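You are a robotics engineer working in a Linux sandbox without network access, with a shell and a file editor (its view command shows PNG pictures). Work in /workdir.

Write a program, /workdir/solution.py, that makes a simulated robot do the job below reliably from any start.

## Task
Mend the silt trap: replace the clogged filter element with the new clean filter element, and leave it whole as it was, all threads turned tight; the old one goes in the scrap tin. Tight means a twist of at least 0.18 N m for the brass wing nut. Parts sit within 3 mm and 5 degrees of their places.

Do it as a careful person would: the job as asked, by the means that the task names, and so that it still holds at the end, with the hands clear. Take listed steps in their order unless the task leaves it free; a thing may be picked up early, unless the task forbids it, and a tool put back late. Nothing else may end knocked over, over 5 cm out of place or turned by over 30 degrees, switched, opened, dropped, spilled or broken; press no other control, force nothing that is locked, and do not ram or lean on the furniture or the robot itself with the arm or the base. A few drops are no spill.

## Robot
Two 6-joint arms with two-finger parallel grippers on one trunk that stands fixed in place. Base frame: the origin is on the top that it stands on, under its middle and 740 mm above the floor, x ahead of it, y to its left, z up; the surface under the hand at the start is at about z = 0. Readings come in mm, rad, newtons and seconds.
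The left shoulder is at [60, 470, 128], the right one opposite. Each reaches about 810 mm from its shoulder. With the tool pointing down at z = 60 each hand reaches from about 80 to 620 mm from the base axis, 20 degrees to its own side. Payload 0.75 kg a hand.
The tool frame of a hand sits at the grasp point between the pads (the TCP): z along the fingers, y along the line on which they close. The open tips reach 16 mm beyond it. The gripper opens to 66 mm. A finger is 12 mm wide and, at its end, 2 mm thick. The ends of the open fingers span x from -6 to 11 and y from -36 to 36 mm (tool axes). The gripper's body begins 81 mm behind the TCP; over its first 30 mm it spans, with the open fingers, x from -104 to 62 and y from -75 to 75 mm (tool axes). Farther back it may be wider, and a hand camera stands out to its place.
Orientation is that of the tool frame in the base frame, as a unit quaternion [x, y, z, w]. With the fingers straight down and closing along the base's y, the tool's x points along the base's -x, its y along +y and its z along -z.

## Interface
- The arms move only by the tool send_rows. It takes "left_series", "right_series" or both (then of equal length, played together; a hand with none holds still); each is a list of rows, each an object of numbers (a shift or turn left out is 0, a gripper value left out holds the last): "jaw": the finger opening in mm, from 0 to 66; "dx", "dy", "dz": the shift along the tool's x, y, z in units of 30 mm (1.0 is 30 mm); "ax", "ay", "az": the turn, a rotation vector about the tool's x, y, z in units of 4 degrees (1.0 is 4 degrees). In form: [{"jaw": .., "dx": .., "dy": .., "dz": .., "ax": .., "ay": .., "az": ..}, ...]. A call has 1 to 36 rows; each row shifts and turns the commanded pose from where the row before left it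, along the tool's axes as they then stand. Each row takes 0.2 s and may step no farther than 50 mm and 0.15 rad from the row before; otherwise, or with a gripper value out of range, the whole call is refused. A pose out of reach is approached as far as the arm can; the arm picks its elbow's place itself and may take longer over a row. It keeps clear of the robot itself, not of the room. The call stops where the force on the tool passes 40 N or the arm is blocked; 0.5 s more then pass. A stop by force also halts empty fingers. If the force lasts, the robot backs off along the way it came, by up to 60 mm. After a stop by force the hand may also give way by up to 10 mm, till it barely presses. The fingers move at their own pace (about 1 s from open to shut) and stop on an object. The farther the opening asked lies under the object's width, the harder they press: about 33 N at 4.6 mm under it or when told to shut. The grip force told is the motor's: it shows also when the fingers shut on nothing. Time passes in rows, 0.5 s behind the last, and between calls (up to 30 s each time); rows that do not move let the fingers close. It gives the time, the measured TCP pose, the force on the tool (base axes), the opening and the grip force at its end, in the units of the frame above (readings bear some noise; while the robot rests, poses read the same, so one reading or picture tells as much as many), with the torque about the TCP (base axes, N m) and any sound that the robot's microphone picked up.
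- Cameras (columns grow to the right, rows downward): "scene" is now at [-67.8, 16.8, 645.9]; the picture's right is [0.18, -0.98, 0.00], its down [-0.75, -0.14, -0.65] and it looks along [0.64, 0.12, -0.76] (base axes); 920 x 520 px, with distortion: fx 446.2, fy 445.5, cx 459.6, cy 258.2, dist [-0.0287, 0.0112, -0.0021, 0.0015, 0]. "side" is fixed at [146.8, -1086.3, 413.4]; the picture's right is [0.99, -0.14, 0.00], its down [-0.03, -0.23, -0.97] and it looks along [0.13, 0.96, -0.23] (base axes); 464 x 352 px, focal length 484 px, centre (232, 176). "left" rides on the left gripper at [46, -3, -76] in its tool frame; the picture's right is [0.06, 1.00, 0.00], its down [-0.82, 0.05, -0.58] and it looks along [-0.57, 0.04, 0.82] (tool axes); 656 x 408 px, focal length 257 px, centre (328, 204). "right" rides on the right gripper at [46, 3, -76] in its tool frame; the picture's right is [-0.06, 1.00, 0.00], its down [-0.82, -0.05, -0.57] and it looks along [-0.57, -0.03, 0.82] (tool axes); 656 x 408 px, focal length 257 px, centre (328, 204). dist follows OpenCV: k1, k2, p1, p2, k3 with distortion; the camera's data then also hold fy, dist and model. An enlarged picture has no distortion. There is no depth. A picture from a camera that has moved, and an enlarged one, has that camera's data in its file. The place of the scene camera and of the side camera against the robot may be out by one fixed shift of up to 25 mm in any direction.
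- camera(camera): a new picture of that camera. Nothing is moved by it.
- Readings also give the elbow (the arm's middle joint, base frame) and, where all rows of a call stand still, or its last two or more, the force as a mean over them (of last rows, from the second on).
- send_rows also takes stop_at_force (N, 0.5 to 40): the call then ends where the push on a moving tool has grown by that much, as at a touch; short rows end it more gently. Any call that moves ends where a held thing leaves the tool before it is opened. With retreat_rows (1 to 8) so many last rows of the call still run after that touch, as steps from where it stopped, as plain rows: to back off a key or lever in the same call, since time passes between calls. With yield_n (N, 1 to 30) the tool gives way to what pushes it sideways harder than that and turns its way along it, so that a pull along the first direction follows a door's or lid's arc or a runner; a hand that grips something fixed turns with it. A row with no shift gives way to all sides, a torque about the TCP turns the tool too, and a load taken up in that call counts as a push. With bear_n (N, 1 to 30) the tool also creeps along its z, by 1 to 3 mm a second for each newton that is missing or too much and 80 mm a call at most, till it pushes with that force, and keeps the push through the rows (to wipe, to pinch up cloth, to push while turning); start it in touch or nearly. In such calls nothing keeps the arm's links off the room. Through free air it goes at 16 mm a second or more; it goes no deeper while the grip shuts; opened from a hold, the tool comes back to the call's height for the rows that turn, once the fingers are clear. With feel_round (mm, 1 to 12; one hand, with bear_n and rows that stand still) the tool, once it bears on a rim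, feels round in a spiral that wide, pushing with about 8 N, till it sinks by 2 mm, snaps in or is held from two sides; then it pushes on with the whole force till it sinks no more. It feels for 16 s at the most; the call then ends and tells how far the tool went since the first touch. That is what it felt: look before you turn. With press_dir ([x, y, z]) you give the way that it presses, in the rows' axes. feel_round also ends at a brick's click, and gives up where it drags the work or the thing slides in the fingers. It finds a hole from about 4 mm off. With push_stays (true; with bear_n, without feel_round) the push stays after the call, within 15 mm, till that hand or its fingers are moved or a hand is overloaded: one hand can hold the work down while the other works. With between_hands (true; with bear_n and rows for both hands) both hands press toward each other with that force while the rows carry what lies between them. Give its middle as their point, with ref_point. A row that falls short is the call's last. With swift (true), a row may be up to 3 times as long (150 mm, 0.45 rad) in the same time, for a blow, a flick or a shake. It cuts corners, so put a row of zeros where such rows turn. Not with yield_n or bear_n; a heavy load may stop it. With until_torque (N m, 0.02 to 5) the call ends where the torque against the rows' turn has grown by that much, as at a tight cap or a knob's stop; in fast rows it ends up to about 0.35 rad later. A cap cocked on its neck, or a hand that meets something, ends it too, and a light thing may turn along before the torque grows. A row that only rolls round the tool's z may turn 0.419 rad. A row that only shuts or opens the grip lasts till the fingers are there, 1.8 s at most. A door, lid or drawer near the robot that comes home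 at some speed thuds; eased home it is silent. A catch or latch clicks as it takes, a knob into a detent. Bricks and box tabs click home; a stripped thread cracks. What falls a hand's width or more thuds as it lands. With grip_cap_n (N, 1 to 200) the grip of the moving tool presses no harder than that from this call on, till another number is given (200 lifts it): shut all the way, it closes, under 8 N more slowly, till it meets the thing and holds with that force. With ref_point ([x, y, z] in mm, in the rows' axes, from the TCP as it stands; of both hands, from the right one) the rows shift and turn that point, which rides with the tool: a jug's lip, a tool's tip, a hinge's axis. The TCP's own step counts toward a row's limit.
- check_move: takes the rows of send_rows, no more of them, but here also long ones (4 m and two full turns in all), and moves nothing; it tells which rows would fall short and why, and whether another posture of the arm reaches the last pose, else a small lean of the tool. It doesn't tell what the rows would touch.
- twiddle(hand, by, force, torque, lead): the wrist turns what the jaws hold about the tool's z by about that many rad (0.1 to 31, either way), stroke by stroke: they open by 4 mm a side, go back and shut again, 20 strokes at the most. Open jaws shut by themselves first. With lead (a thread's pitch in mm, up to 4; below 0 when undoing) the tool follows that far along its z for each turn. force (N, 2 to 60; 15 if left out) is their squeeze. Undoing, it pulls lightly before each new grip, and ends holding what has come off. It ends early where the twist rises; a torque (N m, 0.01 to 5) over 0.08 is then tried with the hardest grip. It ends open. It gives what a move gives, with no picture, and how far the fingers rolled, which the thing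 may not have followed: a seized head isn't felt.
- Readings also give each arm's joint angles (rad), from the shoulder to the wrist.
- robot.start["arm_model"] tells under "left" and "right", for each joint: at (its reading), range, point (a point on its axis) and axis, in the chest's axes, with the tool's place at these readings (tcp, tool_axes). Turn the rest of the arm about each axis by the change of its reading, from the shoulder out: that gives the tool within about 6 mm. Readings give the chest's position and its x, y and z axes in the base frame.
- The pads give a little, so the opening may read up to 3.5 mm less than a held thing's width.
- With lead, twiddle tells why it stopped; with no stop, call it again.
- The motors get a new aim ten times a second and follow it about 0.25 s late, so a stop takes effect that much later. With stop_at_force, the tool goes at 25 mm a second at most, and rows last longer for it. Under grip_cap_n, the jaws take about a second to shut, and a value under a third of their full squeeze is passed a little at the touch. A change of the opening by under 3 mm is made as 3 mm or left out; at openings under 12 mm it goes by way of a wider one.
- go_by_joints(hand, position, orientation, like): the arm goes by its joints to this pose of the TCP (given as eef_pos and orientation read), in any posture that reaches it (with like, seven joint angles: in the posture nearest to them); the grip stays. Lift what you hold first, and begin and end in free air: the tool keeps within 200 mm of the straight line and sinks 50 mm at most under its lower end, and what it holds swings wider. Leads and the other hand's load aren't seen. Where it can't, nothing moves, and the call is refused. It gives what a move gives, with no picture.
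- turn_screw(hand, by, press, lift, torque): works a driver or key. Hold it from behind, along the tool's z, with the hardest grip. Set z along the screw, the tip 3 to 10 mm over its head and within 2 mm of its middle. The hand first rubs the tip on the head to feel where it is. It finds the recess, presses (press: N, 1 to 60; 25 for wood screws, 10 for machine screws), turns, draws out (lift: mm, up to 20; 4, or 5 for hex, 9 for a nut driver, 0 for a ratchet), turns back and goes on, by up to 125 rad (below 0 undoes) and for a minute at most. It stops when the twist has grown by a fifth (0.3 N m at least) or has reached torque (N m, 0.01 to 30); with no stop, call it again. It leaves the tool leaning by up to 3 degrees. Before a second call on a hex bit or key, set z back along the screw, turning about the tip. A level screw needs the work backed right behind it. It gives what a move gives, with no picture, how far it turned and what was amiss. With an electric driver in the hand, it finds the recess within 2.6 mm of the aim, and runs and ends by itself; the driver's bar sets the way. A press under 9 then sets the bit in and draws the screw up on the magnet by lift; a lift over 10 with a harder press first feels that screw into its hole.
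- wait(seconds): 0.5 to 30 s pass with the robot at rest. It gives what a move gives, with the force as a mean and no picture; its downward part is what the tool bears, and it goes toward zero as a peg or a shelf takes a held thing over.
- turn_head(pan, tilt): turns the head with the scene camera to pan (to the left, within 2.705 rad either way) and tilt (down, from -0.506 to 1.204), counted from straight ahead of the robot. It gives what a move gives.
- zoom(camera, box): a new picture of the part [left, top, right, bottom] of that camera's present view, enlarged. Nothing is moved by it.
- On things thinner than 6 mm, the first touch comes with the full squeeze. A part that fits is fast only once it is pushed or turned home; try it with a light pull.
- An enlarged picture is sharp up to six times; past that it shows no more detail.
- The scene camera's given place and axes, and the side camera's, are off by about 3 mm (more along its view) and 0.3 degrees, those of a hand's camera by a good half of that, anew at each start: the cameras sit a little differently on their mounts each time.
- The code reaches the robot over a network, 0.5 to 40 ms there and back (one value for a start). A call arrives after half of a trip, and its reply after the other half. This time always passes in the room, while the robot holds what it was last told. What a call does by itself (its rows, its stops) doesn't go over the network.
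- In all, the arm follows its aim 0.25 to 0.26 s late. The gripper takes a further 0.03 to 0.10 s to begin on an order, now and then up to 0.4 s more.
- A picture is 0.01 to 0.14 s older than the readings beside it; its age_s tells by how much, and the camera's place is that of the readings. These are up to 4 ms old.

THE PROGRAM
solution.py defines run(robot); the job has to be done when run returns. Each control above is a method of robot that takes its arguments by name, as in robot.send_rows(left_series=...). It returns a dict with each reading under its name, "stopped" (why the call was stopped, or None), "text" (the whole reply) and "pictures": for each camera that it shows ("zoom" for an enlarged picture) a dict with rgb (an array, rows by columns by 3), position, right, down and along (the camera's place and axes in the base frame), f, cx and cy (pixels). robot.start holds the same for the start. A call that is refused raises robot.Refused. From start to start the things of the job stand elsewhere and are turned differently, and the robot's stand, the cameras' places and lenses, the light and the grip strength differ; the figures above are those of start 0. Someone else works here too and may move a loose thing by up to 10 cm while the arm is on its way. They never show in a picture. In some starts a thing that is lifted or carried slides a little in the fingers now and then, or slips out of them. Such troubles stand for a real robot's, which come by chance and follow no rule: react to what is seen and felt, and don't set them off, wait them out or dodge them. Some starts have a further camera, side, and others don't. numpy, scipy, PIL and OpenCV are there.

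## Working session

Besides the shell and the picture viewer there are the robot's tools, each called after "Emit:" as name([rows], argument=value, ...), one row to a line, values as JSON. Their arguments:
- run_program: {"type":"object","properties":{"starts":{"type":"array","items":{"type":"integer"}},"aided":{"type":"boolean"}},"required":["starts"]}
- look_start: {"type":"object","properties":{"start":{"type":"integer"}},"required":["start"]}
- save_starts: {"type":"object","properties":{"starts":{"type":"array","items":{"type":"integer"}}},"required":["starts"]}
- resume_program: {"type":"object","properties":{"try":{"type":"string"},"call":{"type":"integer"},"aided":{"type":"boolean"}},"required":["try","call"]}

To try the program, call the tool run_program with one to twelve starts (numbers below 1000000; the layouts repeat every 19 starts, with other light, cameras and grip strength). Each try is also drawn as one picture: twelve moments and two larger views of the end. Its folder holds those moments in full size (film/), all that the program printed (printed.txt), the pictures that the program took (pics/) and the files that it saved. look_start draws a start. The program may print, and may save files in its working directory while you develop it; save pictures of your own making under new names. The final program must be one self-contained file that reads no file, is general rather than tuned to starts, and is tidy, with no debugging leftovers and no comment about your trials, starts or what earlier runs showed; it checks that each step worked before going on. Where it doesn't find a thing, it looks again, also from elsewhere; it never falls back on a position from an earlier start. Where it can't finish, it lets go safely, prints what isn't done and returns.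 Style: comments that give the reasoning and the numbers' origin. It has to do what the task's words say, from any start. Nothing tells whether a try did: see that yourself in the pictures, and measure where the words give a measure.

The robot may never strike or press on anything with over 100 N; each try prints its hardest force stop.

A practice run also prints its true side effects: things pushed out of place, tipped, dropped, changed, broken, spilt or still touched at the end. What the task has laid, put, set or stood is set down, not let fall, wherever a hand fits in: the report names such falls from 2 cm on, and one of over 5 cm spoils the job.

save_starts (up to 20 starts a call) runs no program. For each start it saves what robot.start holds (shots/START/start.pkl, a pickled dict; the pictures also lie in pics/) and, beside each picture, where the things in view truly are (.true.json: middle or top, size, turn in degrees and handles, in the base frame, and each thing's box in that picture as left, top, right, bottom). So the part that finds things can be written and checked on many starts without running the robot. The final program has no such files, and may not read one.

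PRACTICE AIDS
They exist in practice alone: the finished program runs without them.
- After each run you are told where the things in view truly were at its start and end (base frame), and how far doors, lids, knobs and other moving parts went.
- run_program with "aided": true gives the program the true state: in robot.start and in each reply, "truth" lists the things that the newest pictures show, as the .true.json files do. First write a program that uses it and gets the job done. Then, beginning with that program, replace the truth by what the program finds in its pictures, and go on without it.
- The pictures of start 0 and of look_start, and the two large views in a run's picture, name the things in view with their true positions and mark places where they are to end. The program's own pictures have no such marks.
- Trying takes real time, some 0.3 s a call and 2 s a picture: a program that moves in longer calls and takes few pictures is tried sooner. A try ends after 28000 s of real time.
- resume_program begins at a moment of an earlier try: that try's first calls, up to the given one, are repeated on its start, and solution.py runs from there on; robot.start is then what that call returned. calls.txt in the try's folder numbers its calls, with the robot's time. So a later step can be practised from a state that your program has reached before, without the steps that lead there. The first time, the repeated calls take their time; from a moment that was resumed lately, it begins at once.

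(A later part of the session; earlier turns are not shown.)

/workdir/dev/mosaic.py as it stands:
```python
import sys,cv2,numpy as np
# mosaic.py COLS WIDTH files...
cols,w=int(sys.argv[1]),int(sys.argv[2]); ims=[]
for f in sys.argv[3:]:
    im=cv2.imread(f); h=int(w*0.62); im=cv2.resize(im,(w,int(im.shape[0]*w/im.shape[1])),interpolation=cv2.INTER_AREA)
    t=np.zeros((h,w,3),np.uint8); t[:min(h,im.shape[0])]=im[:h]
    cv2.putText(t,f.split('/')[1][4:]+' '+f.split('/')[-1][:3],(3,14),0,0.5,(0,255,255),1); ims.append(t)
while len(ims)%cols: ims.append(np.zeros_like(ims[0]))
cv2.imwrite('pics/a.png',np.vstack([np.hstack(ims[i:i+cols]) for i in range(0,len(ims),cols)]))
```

View /workdir/pics/a.png

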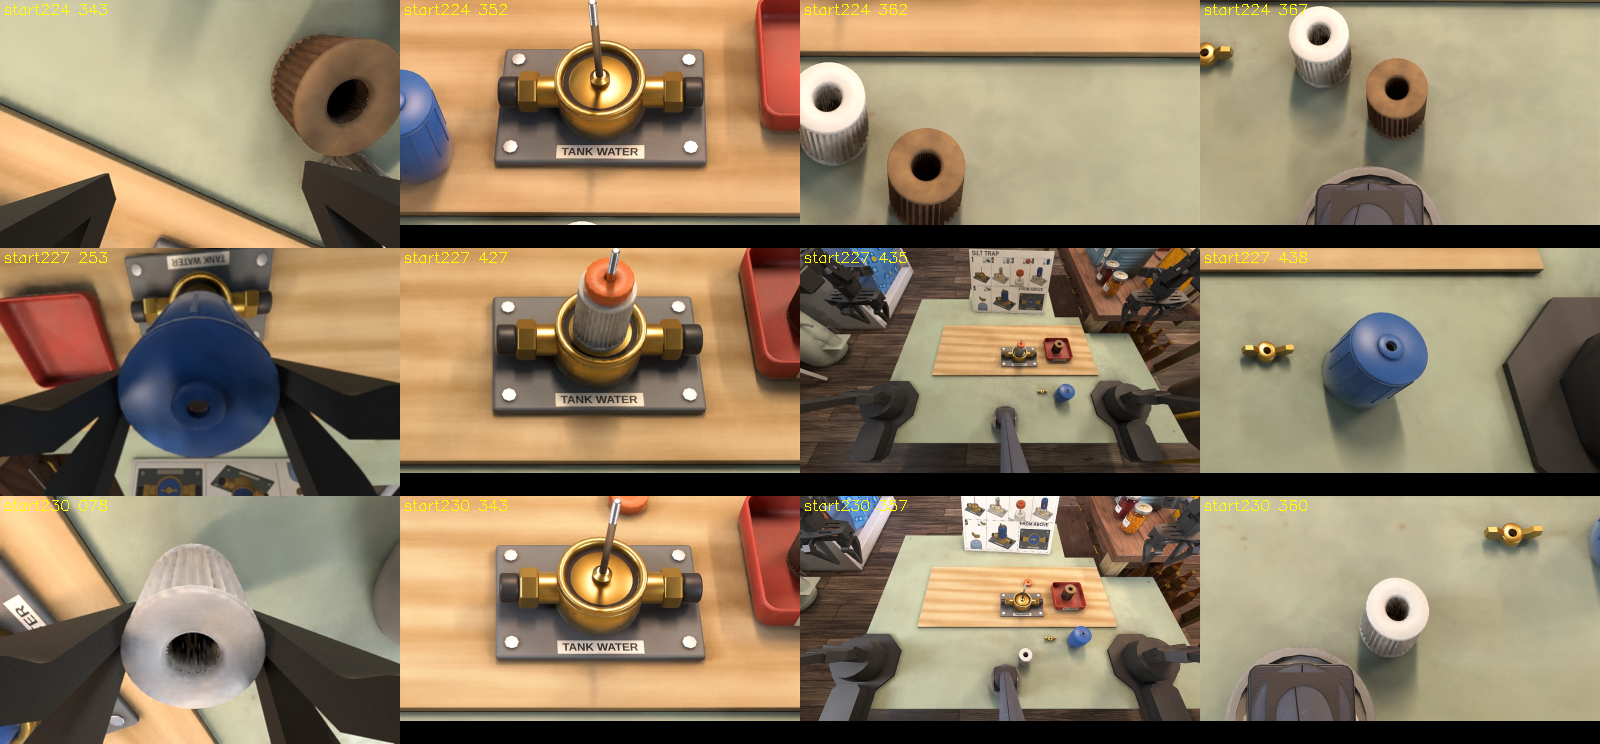

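Emit:
run_program(starts=[1017,4242,9001,20260,31415,57721,123456,271828,404040,555001,777013,999331], aided=false)

```text
start 1017: the program ran to its end; ended at 995 s after 580 calls; force stops 0; side effects: none; picture: runs/038_start1017/film.png
truly, at the start (base frame, mm): clean filter element middle [210.0, 213.0, 38.0], turned 77.0 degrees; silt trap bowl middle [285.0, 30.0, 90.0], turned -90.0 degrees; brass wing nut middle [285.0, 30.0, 141.0], turned -90.0 degrees; scrap tin top [320.0, -160.0, 13.0], turned -90.0 degrees; scrap tin middle [320.0, -160.0, 24.0], turned -90.0 degrees; silt trap head middle [285.0, 30.0, 80.0], turned -90.0 degrees; silt trap board middle [340.0, 50.0, 5.0], turned -90.0 degrees; jar of marmalade middle [610.0, -450.0, 170.0], turned 170.0 degrees; silt trap leaflet middle [679.0, 59.0, 133.0], turned -83.0 degrees
truly, at the end (base frame, mm): clean filter element middle [286.0, 30.0, 78.0], turned 76.0 degrees; silt trap bowl middle [286.0, 30.0, 90.0], turned -90.0 degrees; brass wing nut middle [285.0, 30.0, 141.0], turned 4.0 degrees; clogged filter element middle [321.0, -158.0, 42.0], turned -94.0 degrees; scrap tin top [320.0, -160.0, 13.0], turned -90.0 degrees; jar of marmalade middle [610.0, -450.0, 170.0], turned 170.0 degrees; scrap tin middle [320.0, -160.0, 24.0], turned -90.0 degrees; uncapped honey frame middle [600.0, -695.0, 220.0], turned 0.0 degrees; jar of rosella jam middle [710.0, -450.0, 170.0], turned 170.0 degrees
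Done: take off the wing nut.
Done: take off the bowl.
Done: take off the pressure disc.
Done: put the clogged element in the tin.
Done: fit the clean element.
Done: fit the pressure disc.
Done: fit the bowl.
Done: fit the wing nut.
The nut has taken a twist of 0.39 N m.
Done: tighten the wing nut.
The trap is mended.

start 4242: the program ran to its end; ended at 991 s after 559 calls; force stops 0; side effects: none; picture: runs/038_start4242/film.png
truly, at the start (base frame, mm): clean filter element middle [148.0, 264.0, 21.0], turned 92.0 degrees; silt trap bowl middle [285.0, -70.0, 90.0], turned -90.0 degrees; brass wing nut middle [285.0, -70.0, 141.0], turned -90.0 degrees; scrap tin top [320.0, -260.0, 13.0], turned -90.0 degrees; scrap tin middle [320.0, -260.0, 24.0], turned -90.0 degrees; silt trap head middle [285.0, -70.0, 80.0], turned -90.0 degrees; silt trap board middle [340.0, -50.0, 5.0], turned -90.0 degrees; jar of marmalade middle [610.0, -550.0, 170.0], turned 170.0 degrees
truly, at the end (base frame, mm): clean filter element middle [285.0, -70.0, 78.0], turned 164.0 degrees; silt trap bowl middle [284.0, -71.0, 90.0], turned -90.0 degrees; brass wing nut middle [285.0, -70.0, 141.0], turned -118.0 degrees; clogged filter element middle [323.0, -258.0, 42.0], turned -90.0 degrees; scrap tin top [320.0, -260.0, 13.0], turned -90.0 degrees; scrap tin middle [320.0, -260.0, 24.0], turned -90.0 degrees; jar of marmalade middle [610.0, -550.0, 170.0], turned 170.0 degrees; silt trap head middle [285.0, -70.0, 80.0], turned -90.0 degrees; jar of rosella jam middle [710.0, -550.0, 170.0], turned 170.0 degrees
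Done: bring the clean element within reach.
Done: take off the wing nut.
Done: take off the bowl.
Done: take off the pressure disc.
Done: put the clogged element in the tin.
Done: fit the clean element.
Done: fit the pressure disc.
Done: fit the bowl.
Done: fit the wing nut.
The nut has taken a twist of 0.39 N m.
Done: tighten the wing nut.
The trap is mended.

start 9001: the program ran to its end; ended at 1059 s after 593 calls; force stops 0; side effects: none; picture: runs/038_start9001/film.png
truly, at the start (base frame, mm): clean filter element middle [369.0, 184.0, 38.0], turned 3.0 degrees; silt trap bowl middle [285.0, -70.0, 90.0], turned -90.0 degrees; brass wing nut middle [285.0, -70.0, 141.0], turned -90.0 degrees; scrap tin top [320.0, -260.0, 13.0], turned -90.0 degrees; scrap tin middle [320.0, -260.0, 24.0], turned -90.0 degrees; silt trap head middle [285.0, -70.0, 80.0], turned -90.0 degrees; silt trap board middle [340.0, -50.0, 5.0], turned -90.0 degrees; jar of marmalade middle [610.0, -550.0, 170.0], turned 170.0 degrees; silt trap leaflet middle [687.0, -22.0, 133.0], turned -94.0 degrees
truly, at the end (base frame, mm): clean filter element middle [285.0, -70.0, 78.0], turned -56.0 degrees; silt trap bowl middle [285.0, -70.0, 90.0], turned -90.0 degrees; brass wing nut middle [285.0, -70.0, 141.0], turned -179.0 degrees; clogged filter element middle [327.0, -261.0, 42.0], turned -90.0 degrees; scrap tin top [320.0, -260.0, 13.0], turned -90.0 degrees; scrap tin middle [320.0, -260.0, 24.0], turned -90.0 degrees; jar of marmalade middle [610.0, -550.0, 170.0], turned 170.0 degrees; silt trap head middle [285.0, -70.0, 80.0], turned -90.0 degrees; jar of rosella jam middle [710.0, -550.0, 170.0], turned 170.0 degrees
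Done: bring the clean element within reach.
Done: take off the wing nut.
Done: take off the bowl.
Done: take off the pressure disc.
Done: put the clogged element in the tin.
Done: fit the clean element.
Done: fit the pressure disc.
Done: fit the bowl.
Looking again: the wing nut is not where it was.
Done: fit the wing nut.
The nut has taken a twist of 0.41 N m.
Done: tighten the wing nut.
The trap is mended.

start 20260: the program ran to its end; ended at 977 s after 587 calls; force stops 0; side effects: none; picture: runs/038_start20260/film.png
truly, at the start (base frame, mm): clean filter element middle [193.0, 202.0, 38.0], turned -170.0 degrees; silt trap bowl middle [285.0, -70.0, 90.0], turned -90.0 degrees; brass wing nut middle [285.0, -70.0, 141.0], turned -90.0 degrees; scrap tin top [320.0, -260.0, 13.0], turned -90.0 degrees; scrap tin middle [320.0, -260.0, 24.0], turned -90.0 degrees; silt trap head middle [285.0, -70.0, 80.0], turned -90.0 degrees; silt trap board middle [340.0, -50.0, 5.0], turned -90.0 degrees; silt trap leaflet middle [677.0, -11.0, 133.0], turned -98.0 degrees
truly, at the end (base frame, mm): clean filter element middle [285.0, -69.0, 78.0], turned 75.0 degrees; silt trap bowl middle [286.0, -70.0, 90.0], turned -85.0 degrees; brass wing nut middle [285.0, -70.0, 141.0], turned -119.0 degrees; clogged filter element middle [327.0, -260.0, 42.0], turned -90.0 degrees; scrap tin top [320.0, -260.0, 13.0], turned -90.0 degrees; scrap tin middle [320.0, -260.0, 24.0], turned -90.0 degrees; jar of marmalade middle [610.0, -550.0, 170.0], turned 170.0 degrees; silt trap head middle [285.0, -70.0, 80.0], turned -90.0 degrees; jar of rosella jam middle [710.0, -550.0, 170.0], turned 170.0 degrees
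Done: bring the clean element within reach.
Done: take off the wing nut.
Done: take off the bowl.
Done: take off the pressure disc.
Done: put the clogged element in the tin.
Done: fit the clean element.
Done: fit the pressure disc.
Done: fit the bowl.
Done: fit the wing nut.
The nut has taken a twist of 0.41 N m.
Done: tighten the wing nut.
The trap is mended.

start 31415: the program ran to its end; ended at 982 s after 567 calls; force stops 0; side effects: none; picture: runs/038_start31415/film.png
truly, at the start (base frame, mm): clean filter element middle [214.0, 237.0, 38.0], turned 82.0 degrees; silt trap bowl middle [285.0, -20.0, 90.0], turned -90.0 degrees; brass wing nut middle [285.0, -20.0, 141.0], turned -90.0 degrees; scrap tin top [320.0, -210.0, 13.0], turned -90.0 degrees; silt trap head middle [285.0, -20.0, 80.0], turned -90.0 degrees; silt trap board middle [340.0, 0.0, 5.0], turned -90.0 degrees; scrap tin middle [320.0, -210.0, 24.0], turned -90.0 degrees; silt trap leaflet middle [681.0, 12.0, 133.0], turned -95.0 degrees
truly, at the end (base frame, mm): clean filter element middle [285.0, -20.0, 78.0], turned -68.0 degrees; silt trap bowl middle [285.0, -21.0, 90.0], turned -90.0 degrees; brass wing nut middle [285.0, -20.0, 141.0], turned 60.0 degrees; clogged filter element middle [319.0, -208.0, 42.0], turned -90.0 degrees; scrap tin top [320.0, -210.0, 13.0], turned -90.0 degrees; scrap tin middle [320.0, -210.0, 24.0], turned -90.0 degrees; jar of marmalade middle [610.0, -500.0, 170.0], turned 170.0 degrees; uncapped honey frame middle [600.0, -745.0, 220.0], turned 0.0 degrees; jar of rosella jam middle [710.0, -500.0, 170.0], turned 170.0 degrees
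Done: bring the clean element within reach.
Done: take off the wing nut.
Done: take off the bowl.
Done: take off the pressure disc.
Done: put the clogged element in the tin.
Done: fit the clean element.
Done: fit the pressure disc.
Done: fit the bowl.
Done: fit the wing nut.
The nut has taken a twist of 0.39 N m.
Done: tighten the wing nut.
The trap is mended.

start 57721: the program ran to its end; ended at 982 s after 573 calls; force stops 0; side effects: none; picture: runs/038_start57721/film.png
truly, at the start (base frame, mm): clean filter element middle [254.0, 185.0, 38.0], turned -10.0 degrees; silt trap bowl middle [285.0, -70.0, 90.0], turned -90.0 degrees; brass wing nut middle [285.0, -70.0, 141.0], turned -90.0 degrees; scrap tin top [320.0, -260.0, 13.0], turned -90.0 degrees; scrap tin middle [320.0, -260.0, 24.0], turned -90.0 degrees; silt trap head middle [285.0, -70.0, 80.0], turned -90.0 degrees; silt trap board middle [340.0, -50.0, 5.0], turned -90.0 degrees; jar of marmalade middle [610.0, -550.0, 170.0], turned 170.0 degrees; jar of rosella jam middle [710.0, -550.0, 170.0], turned 170.0 degrees
truly, at the end (base frame, mm): clean filter element middle [285.0, -69.0, 78.0], turned -41.0 degrees; silt trap bowl middle [286.0, -69.0, 90.0], turned -90.0 degrees; brass wing nut middle [285.0, -70.0, 141.0], turned 2.0 degrees; clogged filter element middle [321.0, -256.0, 42.0], turned -90.0 degrees; scrap tin top [320.0, -260.0, 13.0], turned -90.0 degrees; scrap tin middle [320.0, -260.0, 24.0], turned -90.0 degrees; jar of marmalade middle [610.0, -550.0, 170.0], turned 170.0 degrees; jar of rosella jam middle [710.0, -550.0, 170.0], turned 170.0 degrees; silt trap head middle [285.0, -70.0, 80.0], turned -90.0 degrees
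Done: bring the clean element within reach.
Done: take off the wing nut.
Done: take off the bowl.
Done: take off the pressure disc.
Done: put the clogged element in the tin.
Done: fit the clean element.
Done: fit the pressure disc.
Done: fit the bowl.
Done: fit the wing nut.
The nut has taken a twist of 0.36 N m.
Done: tighten the wing nut.
The trap is mended.

start 123456: the program ran to its end; ended at 964 s after 571 calls; force stops 0; side effects: none; picture: runs/038_start123456/film.png
truly, at the start (base frame, mm): clean filter element middle [196.0, 134.0, 38.0], turned -43.0 degrees; silt trap bowl middle [285.0, -70.0, 90.0], turned -90.0 degrees; brass wing nut middle [285.0, -70.0, 141.0], turned -90.0 degrees; scrap tin top [320.0, -260.0, 13.0], turned -90.0 degrees; scrap tin middle [320.0, -260.0, 24.0], turned -90.0 degrees; silt trap head middle [285.0, -70.0, 80.0], turned -90.0 degrees; silt trap board middle [340.0, -50.0, 5.0], turned -90.0 degrees
truly, at the end (base frame, mm): clean filter element middle [286.0, -69.0, 78.0], turned -104.0 degrees; silt trap bowl middle [285.0, -69.0, 90.0], turned -90.0 degrees; brass wing nut middle [285.0, -70.0, 141.0], turned 57.0 degrees; clogged filter element middle [321.0, -257.0, 42.0], turned -90.0 degrees; scrap tin top [320.0, -260.0, 13.0], turned -90.0 degrees; scrap tin middle [320.0, -260.0, 24.0], turned -90.0 degrees; jar of marmalade middle [610.0, -550.0, 170.0], turned 170.0 degrees; jar of rosella jam middle [710.0, -550.0, 170.0], turned 170.0 degrees; silt trap head middle [285.0, -70.0, 80.0], turned -90.0 degrees
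Done: bring the clean element within reach.
Done: take off the wing nut.
Done: take off the bowl.
Done: take off the pressure disc.
Done: put the clogged element in the tin.
Done: fit the clean element.
Done: fit the pressure disc.
Done: fit the bowl.
Done: fit the wing nut.
The nut has taken a twist of 0.40 N m.
Done: tighten the wing nut.
The trap is mended.

start 271828: the program ran to its end; ended at 1006 s after 608 calls; force stops 0; side effects: none; picture: runs/038_start271828/film.png
truly, at the start (base frame, mm): clean filter element middle [369.0, 184.0, 38.0], turned 3.0 degrees; silt trap bowl middle [285.0, -70.0, 90.0], turned -90.0 degrees; brass wing nut middle [285.0, -70.0, 141.0], turned -90.0 degrees; scrap tin top [320.0, -260.0, 13.0], turned -90.0 degrees; scrap tin middle [320.0, -260.0, 24.0], turned -90.0 degrees; silt trap head middle [285.0, -70.0, 80.0], turned -90.0 degrees; silt trap board middle [340.0, -50.0, 5.0], turned -90.0 degrees; jar of marmalade middle [610.0, -550.0, 170.0], turned 170.0 degrees
truly, at the end (base frame, mm): clean filter element middle [285.0, -69.0, 78.0], turned -152.0 degrees; silt trap bowl middle [285.0, -69.0, 90.0], turned -90.0 degrees; brass wing nut middle [285.0, -70.0, 141.0], turned 61.0 degrees; clogged filter element middle [323.0, -259.0, 42.0], turned -90.0 degrees; scrap tin top [320.0, -260.0, 13.0], turned -90.0 degrees; scrap tin middle [320.0, -260.0, 24.0], turned -90.0 degrees; jar of marmalade middle [610.0, -550.0, 170.0], turned 170.0 degrees; silt trap head middle [285.0, -70.0, 80.0], turned -90.0 degrees; jar of rosella jam middle [710.0, -550.0, 170.0], turned 170.0 degrees
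Looking again: the clean element is not where it was.
Done: bring the clean element within reach.
Done: take off the wing nut.
Done: take off the bowl.
Done: take off the pressure disc.
Done: put the clogged element in the tin.
Done: fit the clean element.
Done: fit the pressure disc.
Done: fit the bowl.
Done: fit the wing nut.
The nut has taken a twist of 0.36 N m.
Done: tighten the wing nut.
The trap is mended.

start 404040: the program ran to its end; ended at 1000 s after 571 calls; force stops 0; side effects: none; picture: runs/038_start404040/film.png
truly, at the start (base frame, mm): clean filter element middle [148.0, 264.0, 21.0], turned 92.0 degrees; silt trap bowl middle [285.0, -70.0, 90.0], turned -90.0 degrees; brass wing nut middle [285.0, -70.0, 141.0], turned -90.0 degrees; scrap tin top [320.0, -260.0, 13.0], turned -90.0 degrees; scrap tin middle [320.0, -260.0, 24.0], turned -90.0 degrees; silt trap head middle [285.0, -70.0, 80.0], turned -90.0 degrees; silt trap board middle [340.0, -50.0, 5.0], turned -90.0 degrees; silt trap leaflet middle [703.0, -36.0, 133.0], turned -91.0 degrees
truly, at the end (base frame, mm): clean filter element middle [285.0, -70.0, 78.0], turned 105.0 degrees; silt trap bowl middle [284.0, -71.0, 90.0], turned -90.0 degrees; brass wing nut middle [285.0, -70.0, 141.0], turned -178.0 degrees; clogged filter element middle [318.0, -260.0, 42.0], turned -90.0 degrees; scrap tin top [320.0, -260.0, 13.0], turned -90.0 degrees; scrap tin middle [320.0, -260.0, 24.0], turned -90.0 degrees; jar of marmalade middle [610.0, -550.0, 170.0], turned 170.0 degrees; silt trap head middle [285.0, -70.0, 80.0], turned -90.0 degrees; jar of rosella jam middle [710.0, -550.0, 170.0], turned 170.0 degrees
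Done: bring the clean element within reach.
Done: take off the wing nut.
Done: take off the bowl.
Done: take off the pressure disc.
Done: put the clogged element in the tin.
Done: fit the clean element.
Done: fit the pressure disc.
Done: fit the bowl.
Done: fit the wing nut.
The nut has taken a twist of 0.38 N m.
Done: tighten the wing nut.
The trap is mended.

start 555001: the program ran to its end; ended at 1169 s after 664 calls; force stops 0; side effects: none; picture: runs/038_start555001/film.png
truly, at the start (base frame, mm): clean filter element middle [146.0, 159.0, 22.0], turned -85.0 degrees; silt trap bowl middle [285.0, 30.0, 90.0], turned -90.0 degrees; brass wing nut middle [285.0, 30.0, 141.0], turned -90.0 degrees; scrap tin top [320.0, -160.0, 13.0], turned -90.0 degrees; scrap tin middle [320.0, -160.0, 24.0], turned -90.0 degrees; silt trap head middle [285.0, 30.0, 80.0], turned -90.0 degrees; silt trap board middle [340.0, 50.0, 5.0], turned -90.0 degrees; silt trap leaflet middle [695.0, 75.0, 133.0], turned -88.0 degrees
truly, at the end (base frame, mm): clean filter element middle [286.0, 30.0, 78.0], turned -75.0 degrees; silt trap bowl middle [285.0, 31.0, 90.0], turned -90.0 degrees; brass wing nut middle [285.0, 30.0, 141.0], turned 4.0 degrees; clogged filter element middle [323.0, -158.0, 42.0], turned -120.0 degrees; scrap tin top [320.0, -160.0, 13.0], turned -90.0 degrees; jar of marmalade middle [610.0, -450.0, 170.0], turned 170.0 degrees; scrap tin middle [320.0, -160.0, 24.0], turned -90.0 degrees; uncapped honey frame middle [600.0, -695.0, 220.0], turned 0.0 degrees; jar of rosella jam middle [710.0, -450.0, 170.0], turned 170.0 degrees
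Done: bring the clean element within reach.
Done: take off the wing nut.
Done: take off the bowl.
Done: take off the pressure disc.
Done: put the clogged element in the tin.
Done: fit the clean element.
Looking again: the pressure disc is not where it was.
Done: fit the bowl.
Looking again: the grip missed the wing nut.
Done: fit the wing nut.
The nut has taken a twist of 0.36 N m.
Done: tighten the wing nut.
The trap is mended.

start 777013: the program ran to its end; ended at 1051 s after 628 calls; force stops 0; side effects: none; picture: runs/038_start777013/film.png
truly, at the start (base frame, mm): clean filter element middle [214.0, 237.0, 38.0], turned 82.0 degrees; silt trap bowl middle [285.0, -20.0, 90.0], turned -90.0 degrees; brass wing nut middle [285.0, -20.0, 141.0], turned -90.0 degrees; scrap tin top [320.0, -210.0, 13.0], turned -90.0 degrees; silt trap head middle [285.0, -20.0, 80.0], turned -90.0 degrees; scrap tin middle [320.0, -210.0, 24.0], turned -90.0 degrees; silt trap board middle [340.0, 0.0, 5.0], turned -90.0 degrees; silt trap leaflet middle [681.0, 12.0, 133.0], turned -95.0 degrees
truly, at the end (base frame, mm): clean filter element middle [285.0, -19.0, 78.0], turned -69.0 degrees; silt trap bowl middle [285.0, -19.0, 90.0], turned -90.0 degrees; brass wing nut middle [285.0, -20.0, 141.0], turned 60.0 degrees; clogged filter element middle [324.0, -210.0, 42.0], turned -90.0 degrees; scrap tin top [320.0, -210.0, 13.0], turned -90.0 degrees; scrap tin middle [320.0, -210.0, 24.0], turned -90.0 degrees; jar of marmalade middle [610.0, -500.0, 170.0], turned 170.0 degrees; jar of rosella jam middle [710.0, -500.0, 170.0], turned 170.0 degrees; uncapped honey frame middle [600.0, -745.0, 220.0], turned 0.0 degrees
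Done: bring the clean element within reach.
Done: take off the wing nut.
Done: take off the bowl.
Done: take off the pressure disc.
Done: put the clogged element in the tin.
Done: fit the clean element.
Looking again: the pressure disc is not where it was.
Done: fit the pressure disc.
Done: fit the bowl.
Done: fit the wing nut.
The nut has taken a twist of 0.39 N m.
Done: tighten the wing nut.
The trap is mended.

start 999331: the program ran to its end; ended at 1075 s after 632 calls; force stops 0; side effects: none; picture: runs/038_start999331/film.png
truly, at the start (base frame, mm): clean filter element middle [361.0, 347.0, 38.0], turned 97.0 degrees; silt trap bowl middle [285.0, 30.0, 90.0], turned -90.0 degrees; brass wing nut middle [285.0, 30.0, 141.0], turned -90.0 degrees; scrap tin top [320.0, -160.0, 13.0], turned -90.0 degrees; silt trap head middle [285.0, 30.0, 80.0], turned -90.0 degrees; scrap tin middle [320.0, -160.0, 24.0], turned -90.0 degrees; silt trap board middle [340.0, 50.0, 5.0], turned -90.0 degrees; silt trap leaflet middle [682.0, 37.0, 133.0], turned -86.0 degrees
truly, at the end (base frame, mm): clean filter element middle [286.0, 29.0, 78.0], turned 98.0 degrees; silt trap bowl middle [285.0, 29.0, 90.0], turned -89.0 degrees; brass wing nut middle [285.0, 30.0, 141.0], turned 2.0 degrees; clogged filter element middle [323.0, -159.0, 42.0], turned -30.0 degrees; scrap tin top [320.0, -160.0, 13.0], turned -90.0 degrees; jar of marmalade middle [610.0, -450.0, 170.0], turned 170.0 degrees; scrap tin middle [320.0, -160.0, 24.0], turned -90.0 degrees; uncapped honey frame middle [600.0, -695.0, 220.0], turned 0.0 degrees; jar of rosella jam middle [710.0, -450.0, 170.0], turned 170.0 degrees
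Done: take off the wing nut.
Done: take off the bowl.
Done: take off the pressure disc.
Looking again: the clogged element is not where it was.
Done: put the clogged element in the tin.
Done: fit the clean element.
Done: fit the pressure disc.
Done: fit the bowl.
Done: fit the wing nut.
The nut has taken a twist of 0.38 N m.
Done: tighten the wing nut.
The trap is mended.
```

```bash
cd /workdir && ls runs/038_start555001/pics | grep zoom.png | cut -c1-3 | awk 'NR>50{ if ($1-p<=2) printf "%s* ",$1; else printf "%s ",$1} {p=$1}'
```

```text
340 345 349 357 365 374 382 390 400 408 418 426 438 446 448* 451 453* 455* 457* 459* 464 474 482 491 502 511 517 529 531* 533* 535* 536* 537* 538* 540* 541* 543* 545* 551 558 565 567* 576 582 587 595 603 613 622 631 641 650 657 666 676 683 691 707 712 714* 716* 718* 720* 
```

```bash
cd /workdir && a=runs/038_start555001/pics
python3 dev/mosaic.py 4 400 $(for n in 418 426 438 446 455 457 459 482 491 511 517 529 533 536 538 541 551 558 565 567; do echo $a/${n}_zoom.png; done)
```

```text
(no output)
```

View /workdir/pics/a.png

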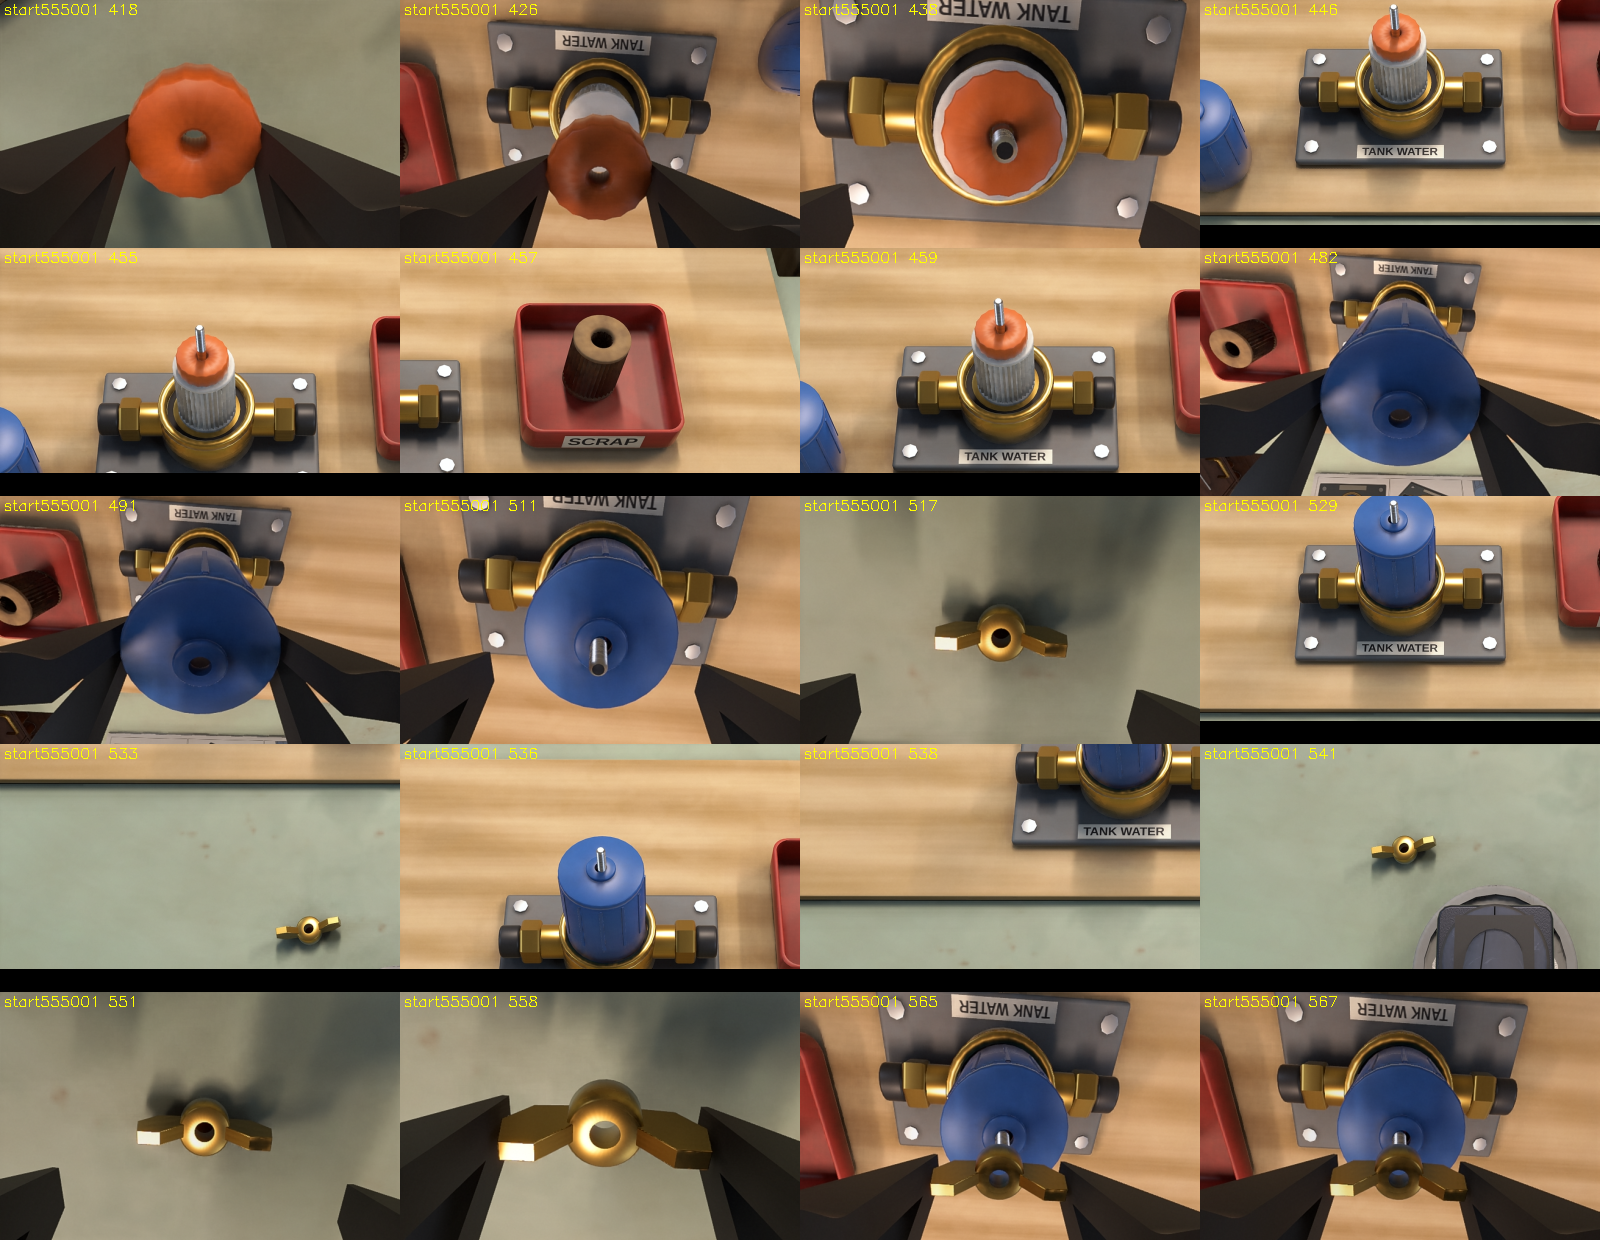

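```bash
cd /workdir && python3 - <<'E'
import glob,cv2,numpy as np
ims=[]
for d in sorted(glob.glob('runs/037_start*'))+sorted(glob.glob('runs/038_start*')):
    best=None
    for f in sorted(glob.glob(d+'/pics/*_zoom.png'))[::-1]:
        im=cv2.imread(f); h,w=im.shape[:2]
        hsv=cv2.cvtColor(im[int(.35*h):int(.65*h),int(.42*w):int(.58*w)],cv2.COLOR_BGR2HSV)
        if ((hsv[...,0]>=5)&(hsv[...,0]<=13)&(hsv[...,1]>165)&(hsv[...,2]>90)).mean()>0.5: best=im; break
    h,w=best.shape[:2]
    c=cv2.resize(best[:,w//2-h//2:w//2+h//2],(200,200),interpolation=cv2.INTER_AREA)
    cv2.putText(c,d.split('start')[1],(3,16),0,0.55,(0,255,255),2); ims.append(c)
top=np.vstack([np.hstack(ims[i:i+8]) for i in range(0,24,8)])
ims=[]
for d in sorted(glob.glob('runs/038_start*')):
    im=cv2.imread(sorted(glob.glob(d+'/film/11_*'))[0]); h,w=im.shape[:2]
    c=cv2.resize(im[int(.12*h):int(.88*h),int(.2*w):int(.84*w)],(400,268),interpolation=cv2.INTER_AREA)
    cv2.putText(c,d.split('start')[1],(3,16),0,0.6,(0,0,255),2); ims.append(c)
cv2.imwrite('pics/a.png',np.vstack([top]+[np.hstack(ims[i:i+4]) for i in range(0,12,4)]))
E
cmp solution.py runs/038_start1017/solution.py && cmp solution.py runs/037_start222/solution.py && echo same; grep -h twist runs/03[78]_*/printed.txt | awk '{print $8}' | sort | sed -n '1p;$p'; grep -c "Looking again" runs/03[78]_*/printed.txt | grep -v ':0'; cp -r src src_final
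```

```text
same
0.36
0.42
runs/037_start224/printed.txt:1
runs/037_start227/printed.txt:1
runs/037_start230/printed.txt:1
runs/038_start271828/printed.txt:1
runs/038_start555001/printed.txt:2
runs/038_start777013/printed.txt:1
runs/038_start9001/printed.txt:1
runs/038_start999331/printed.txt:1
```

View /workdir/pics/a.png

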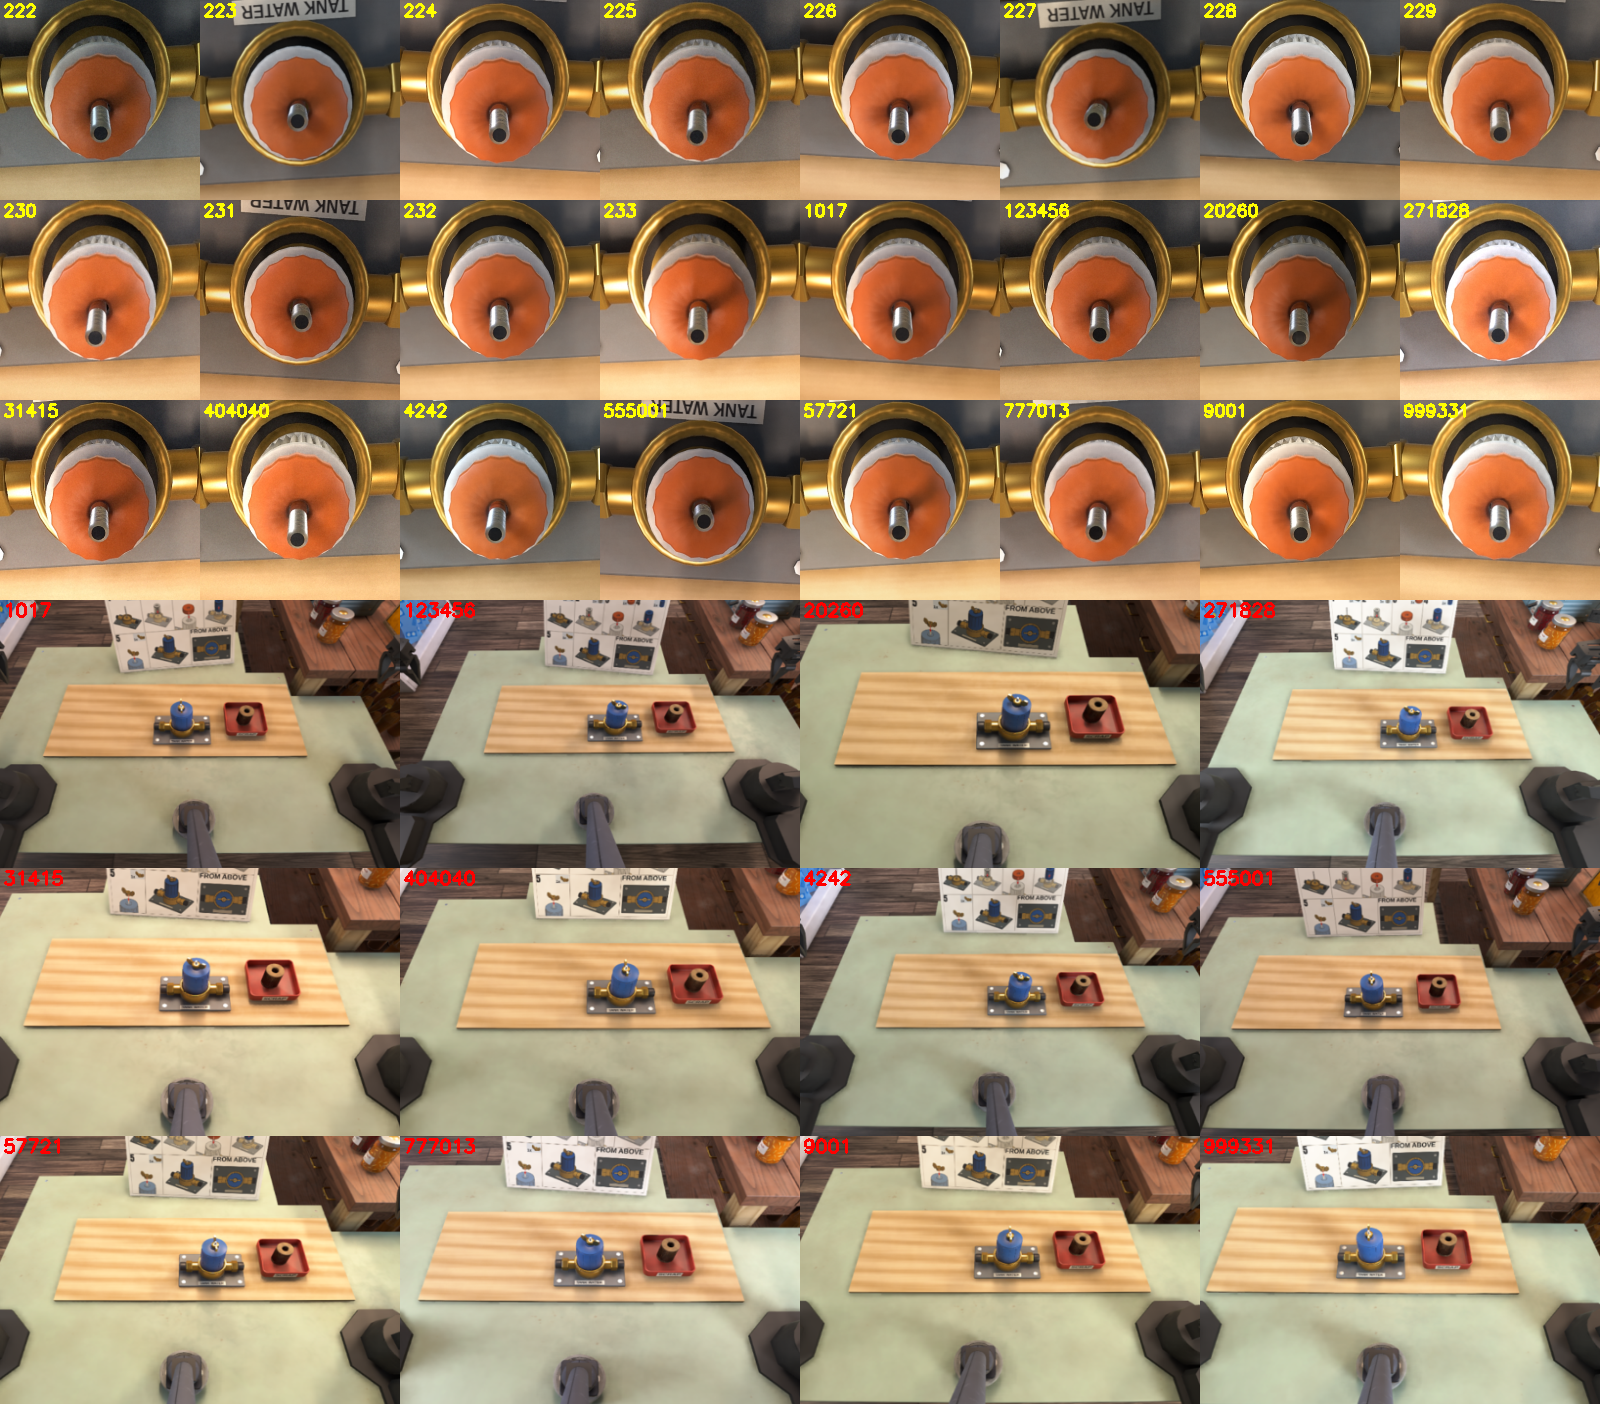

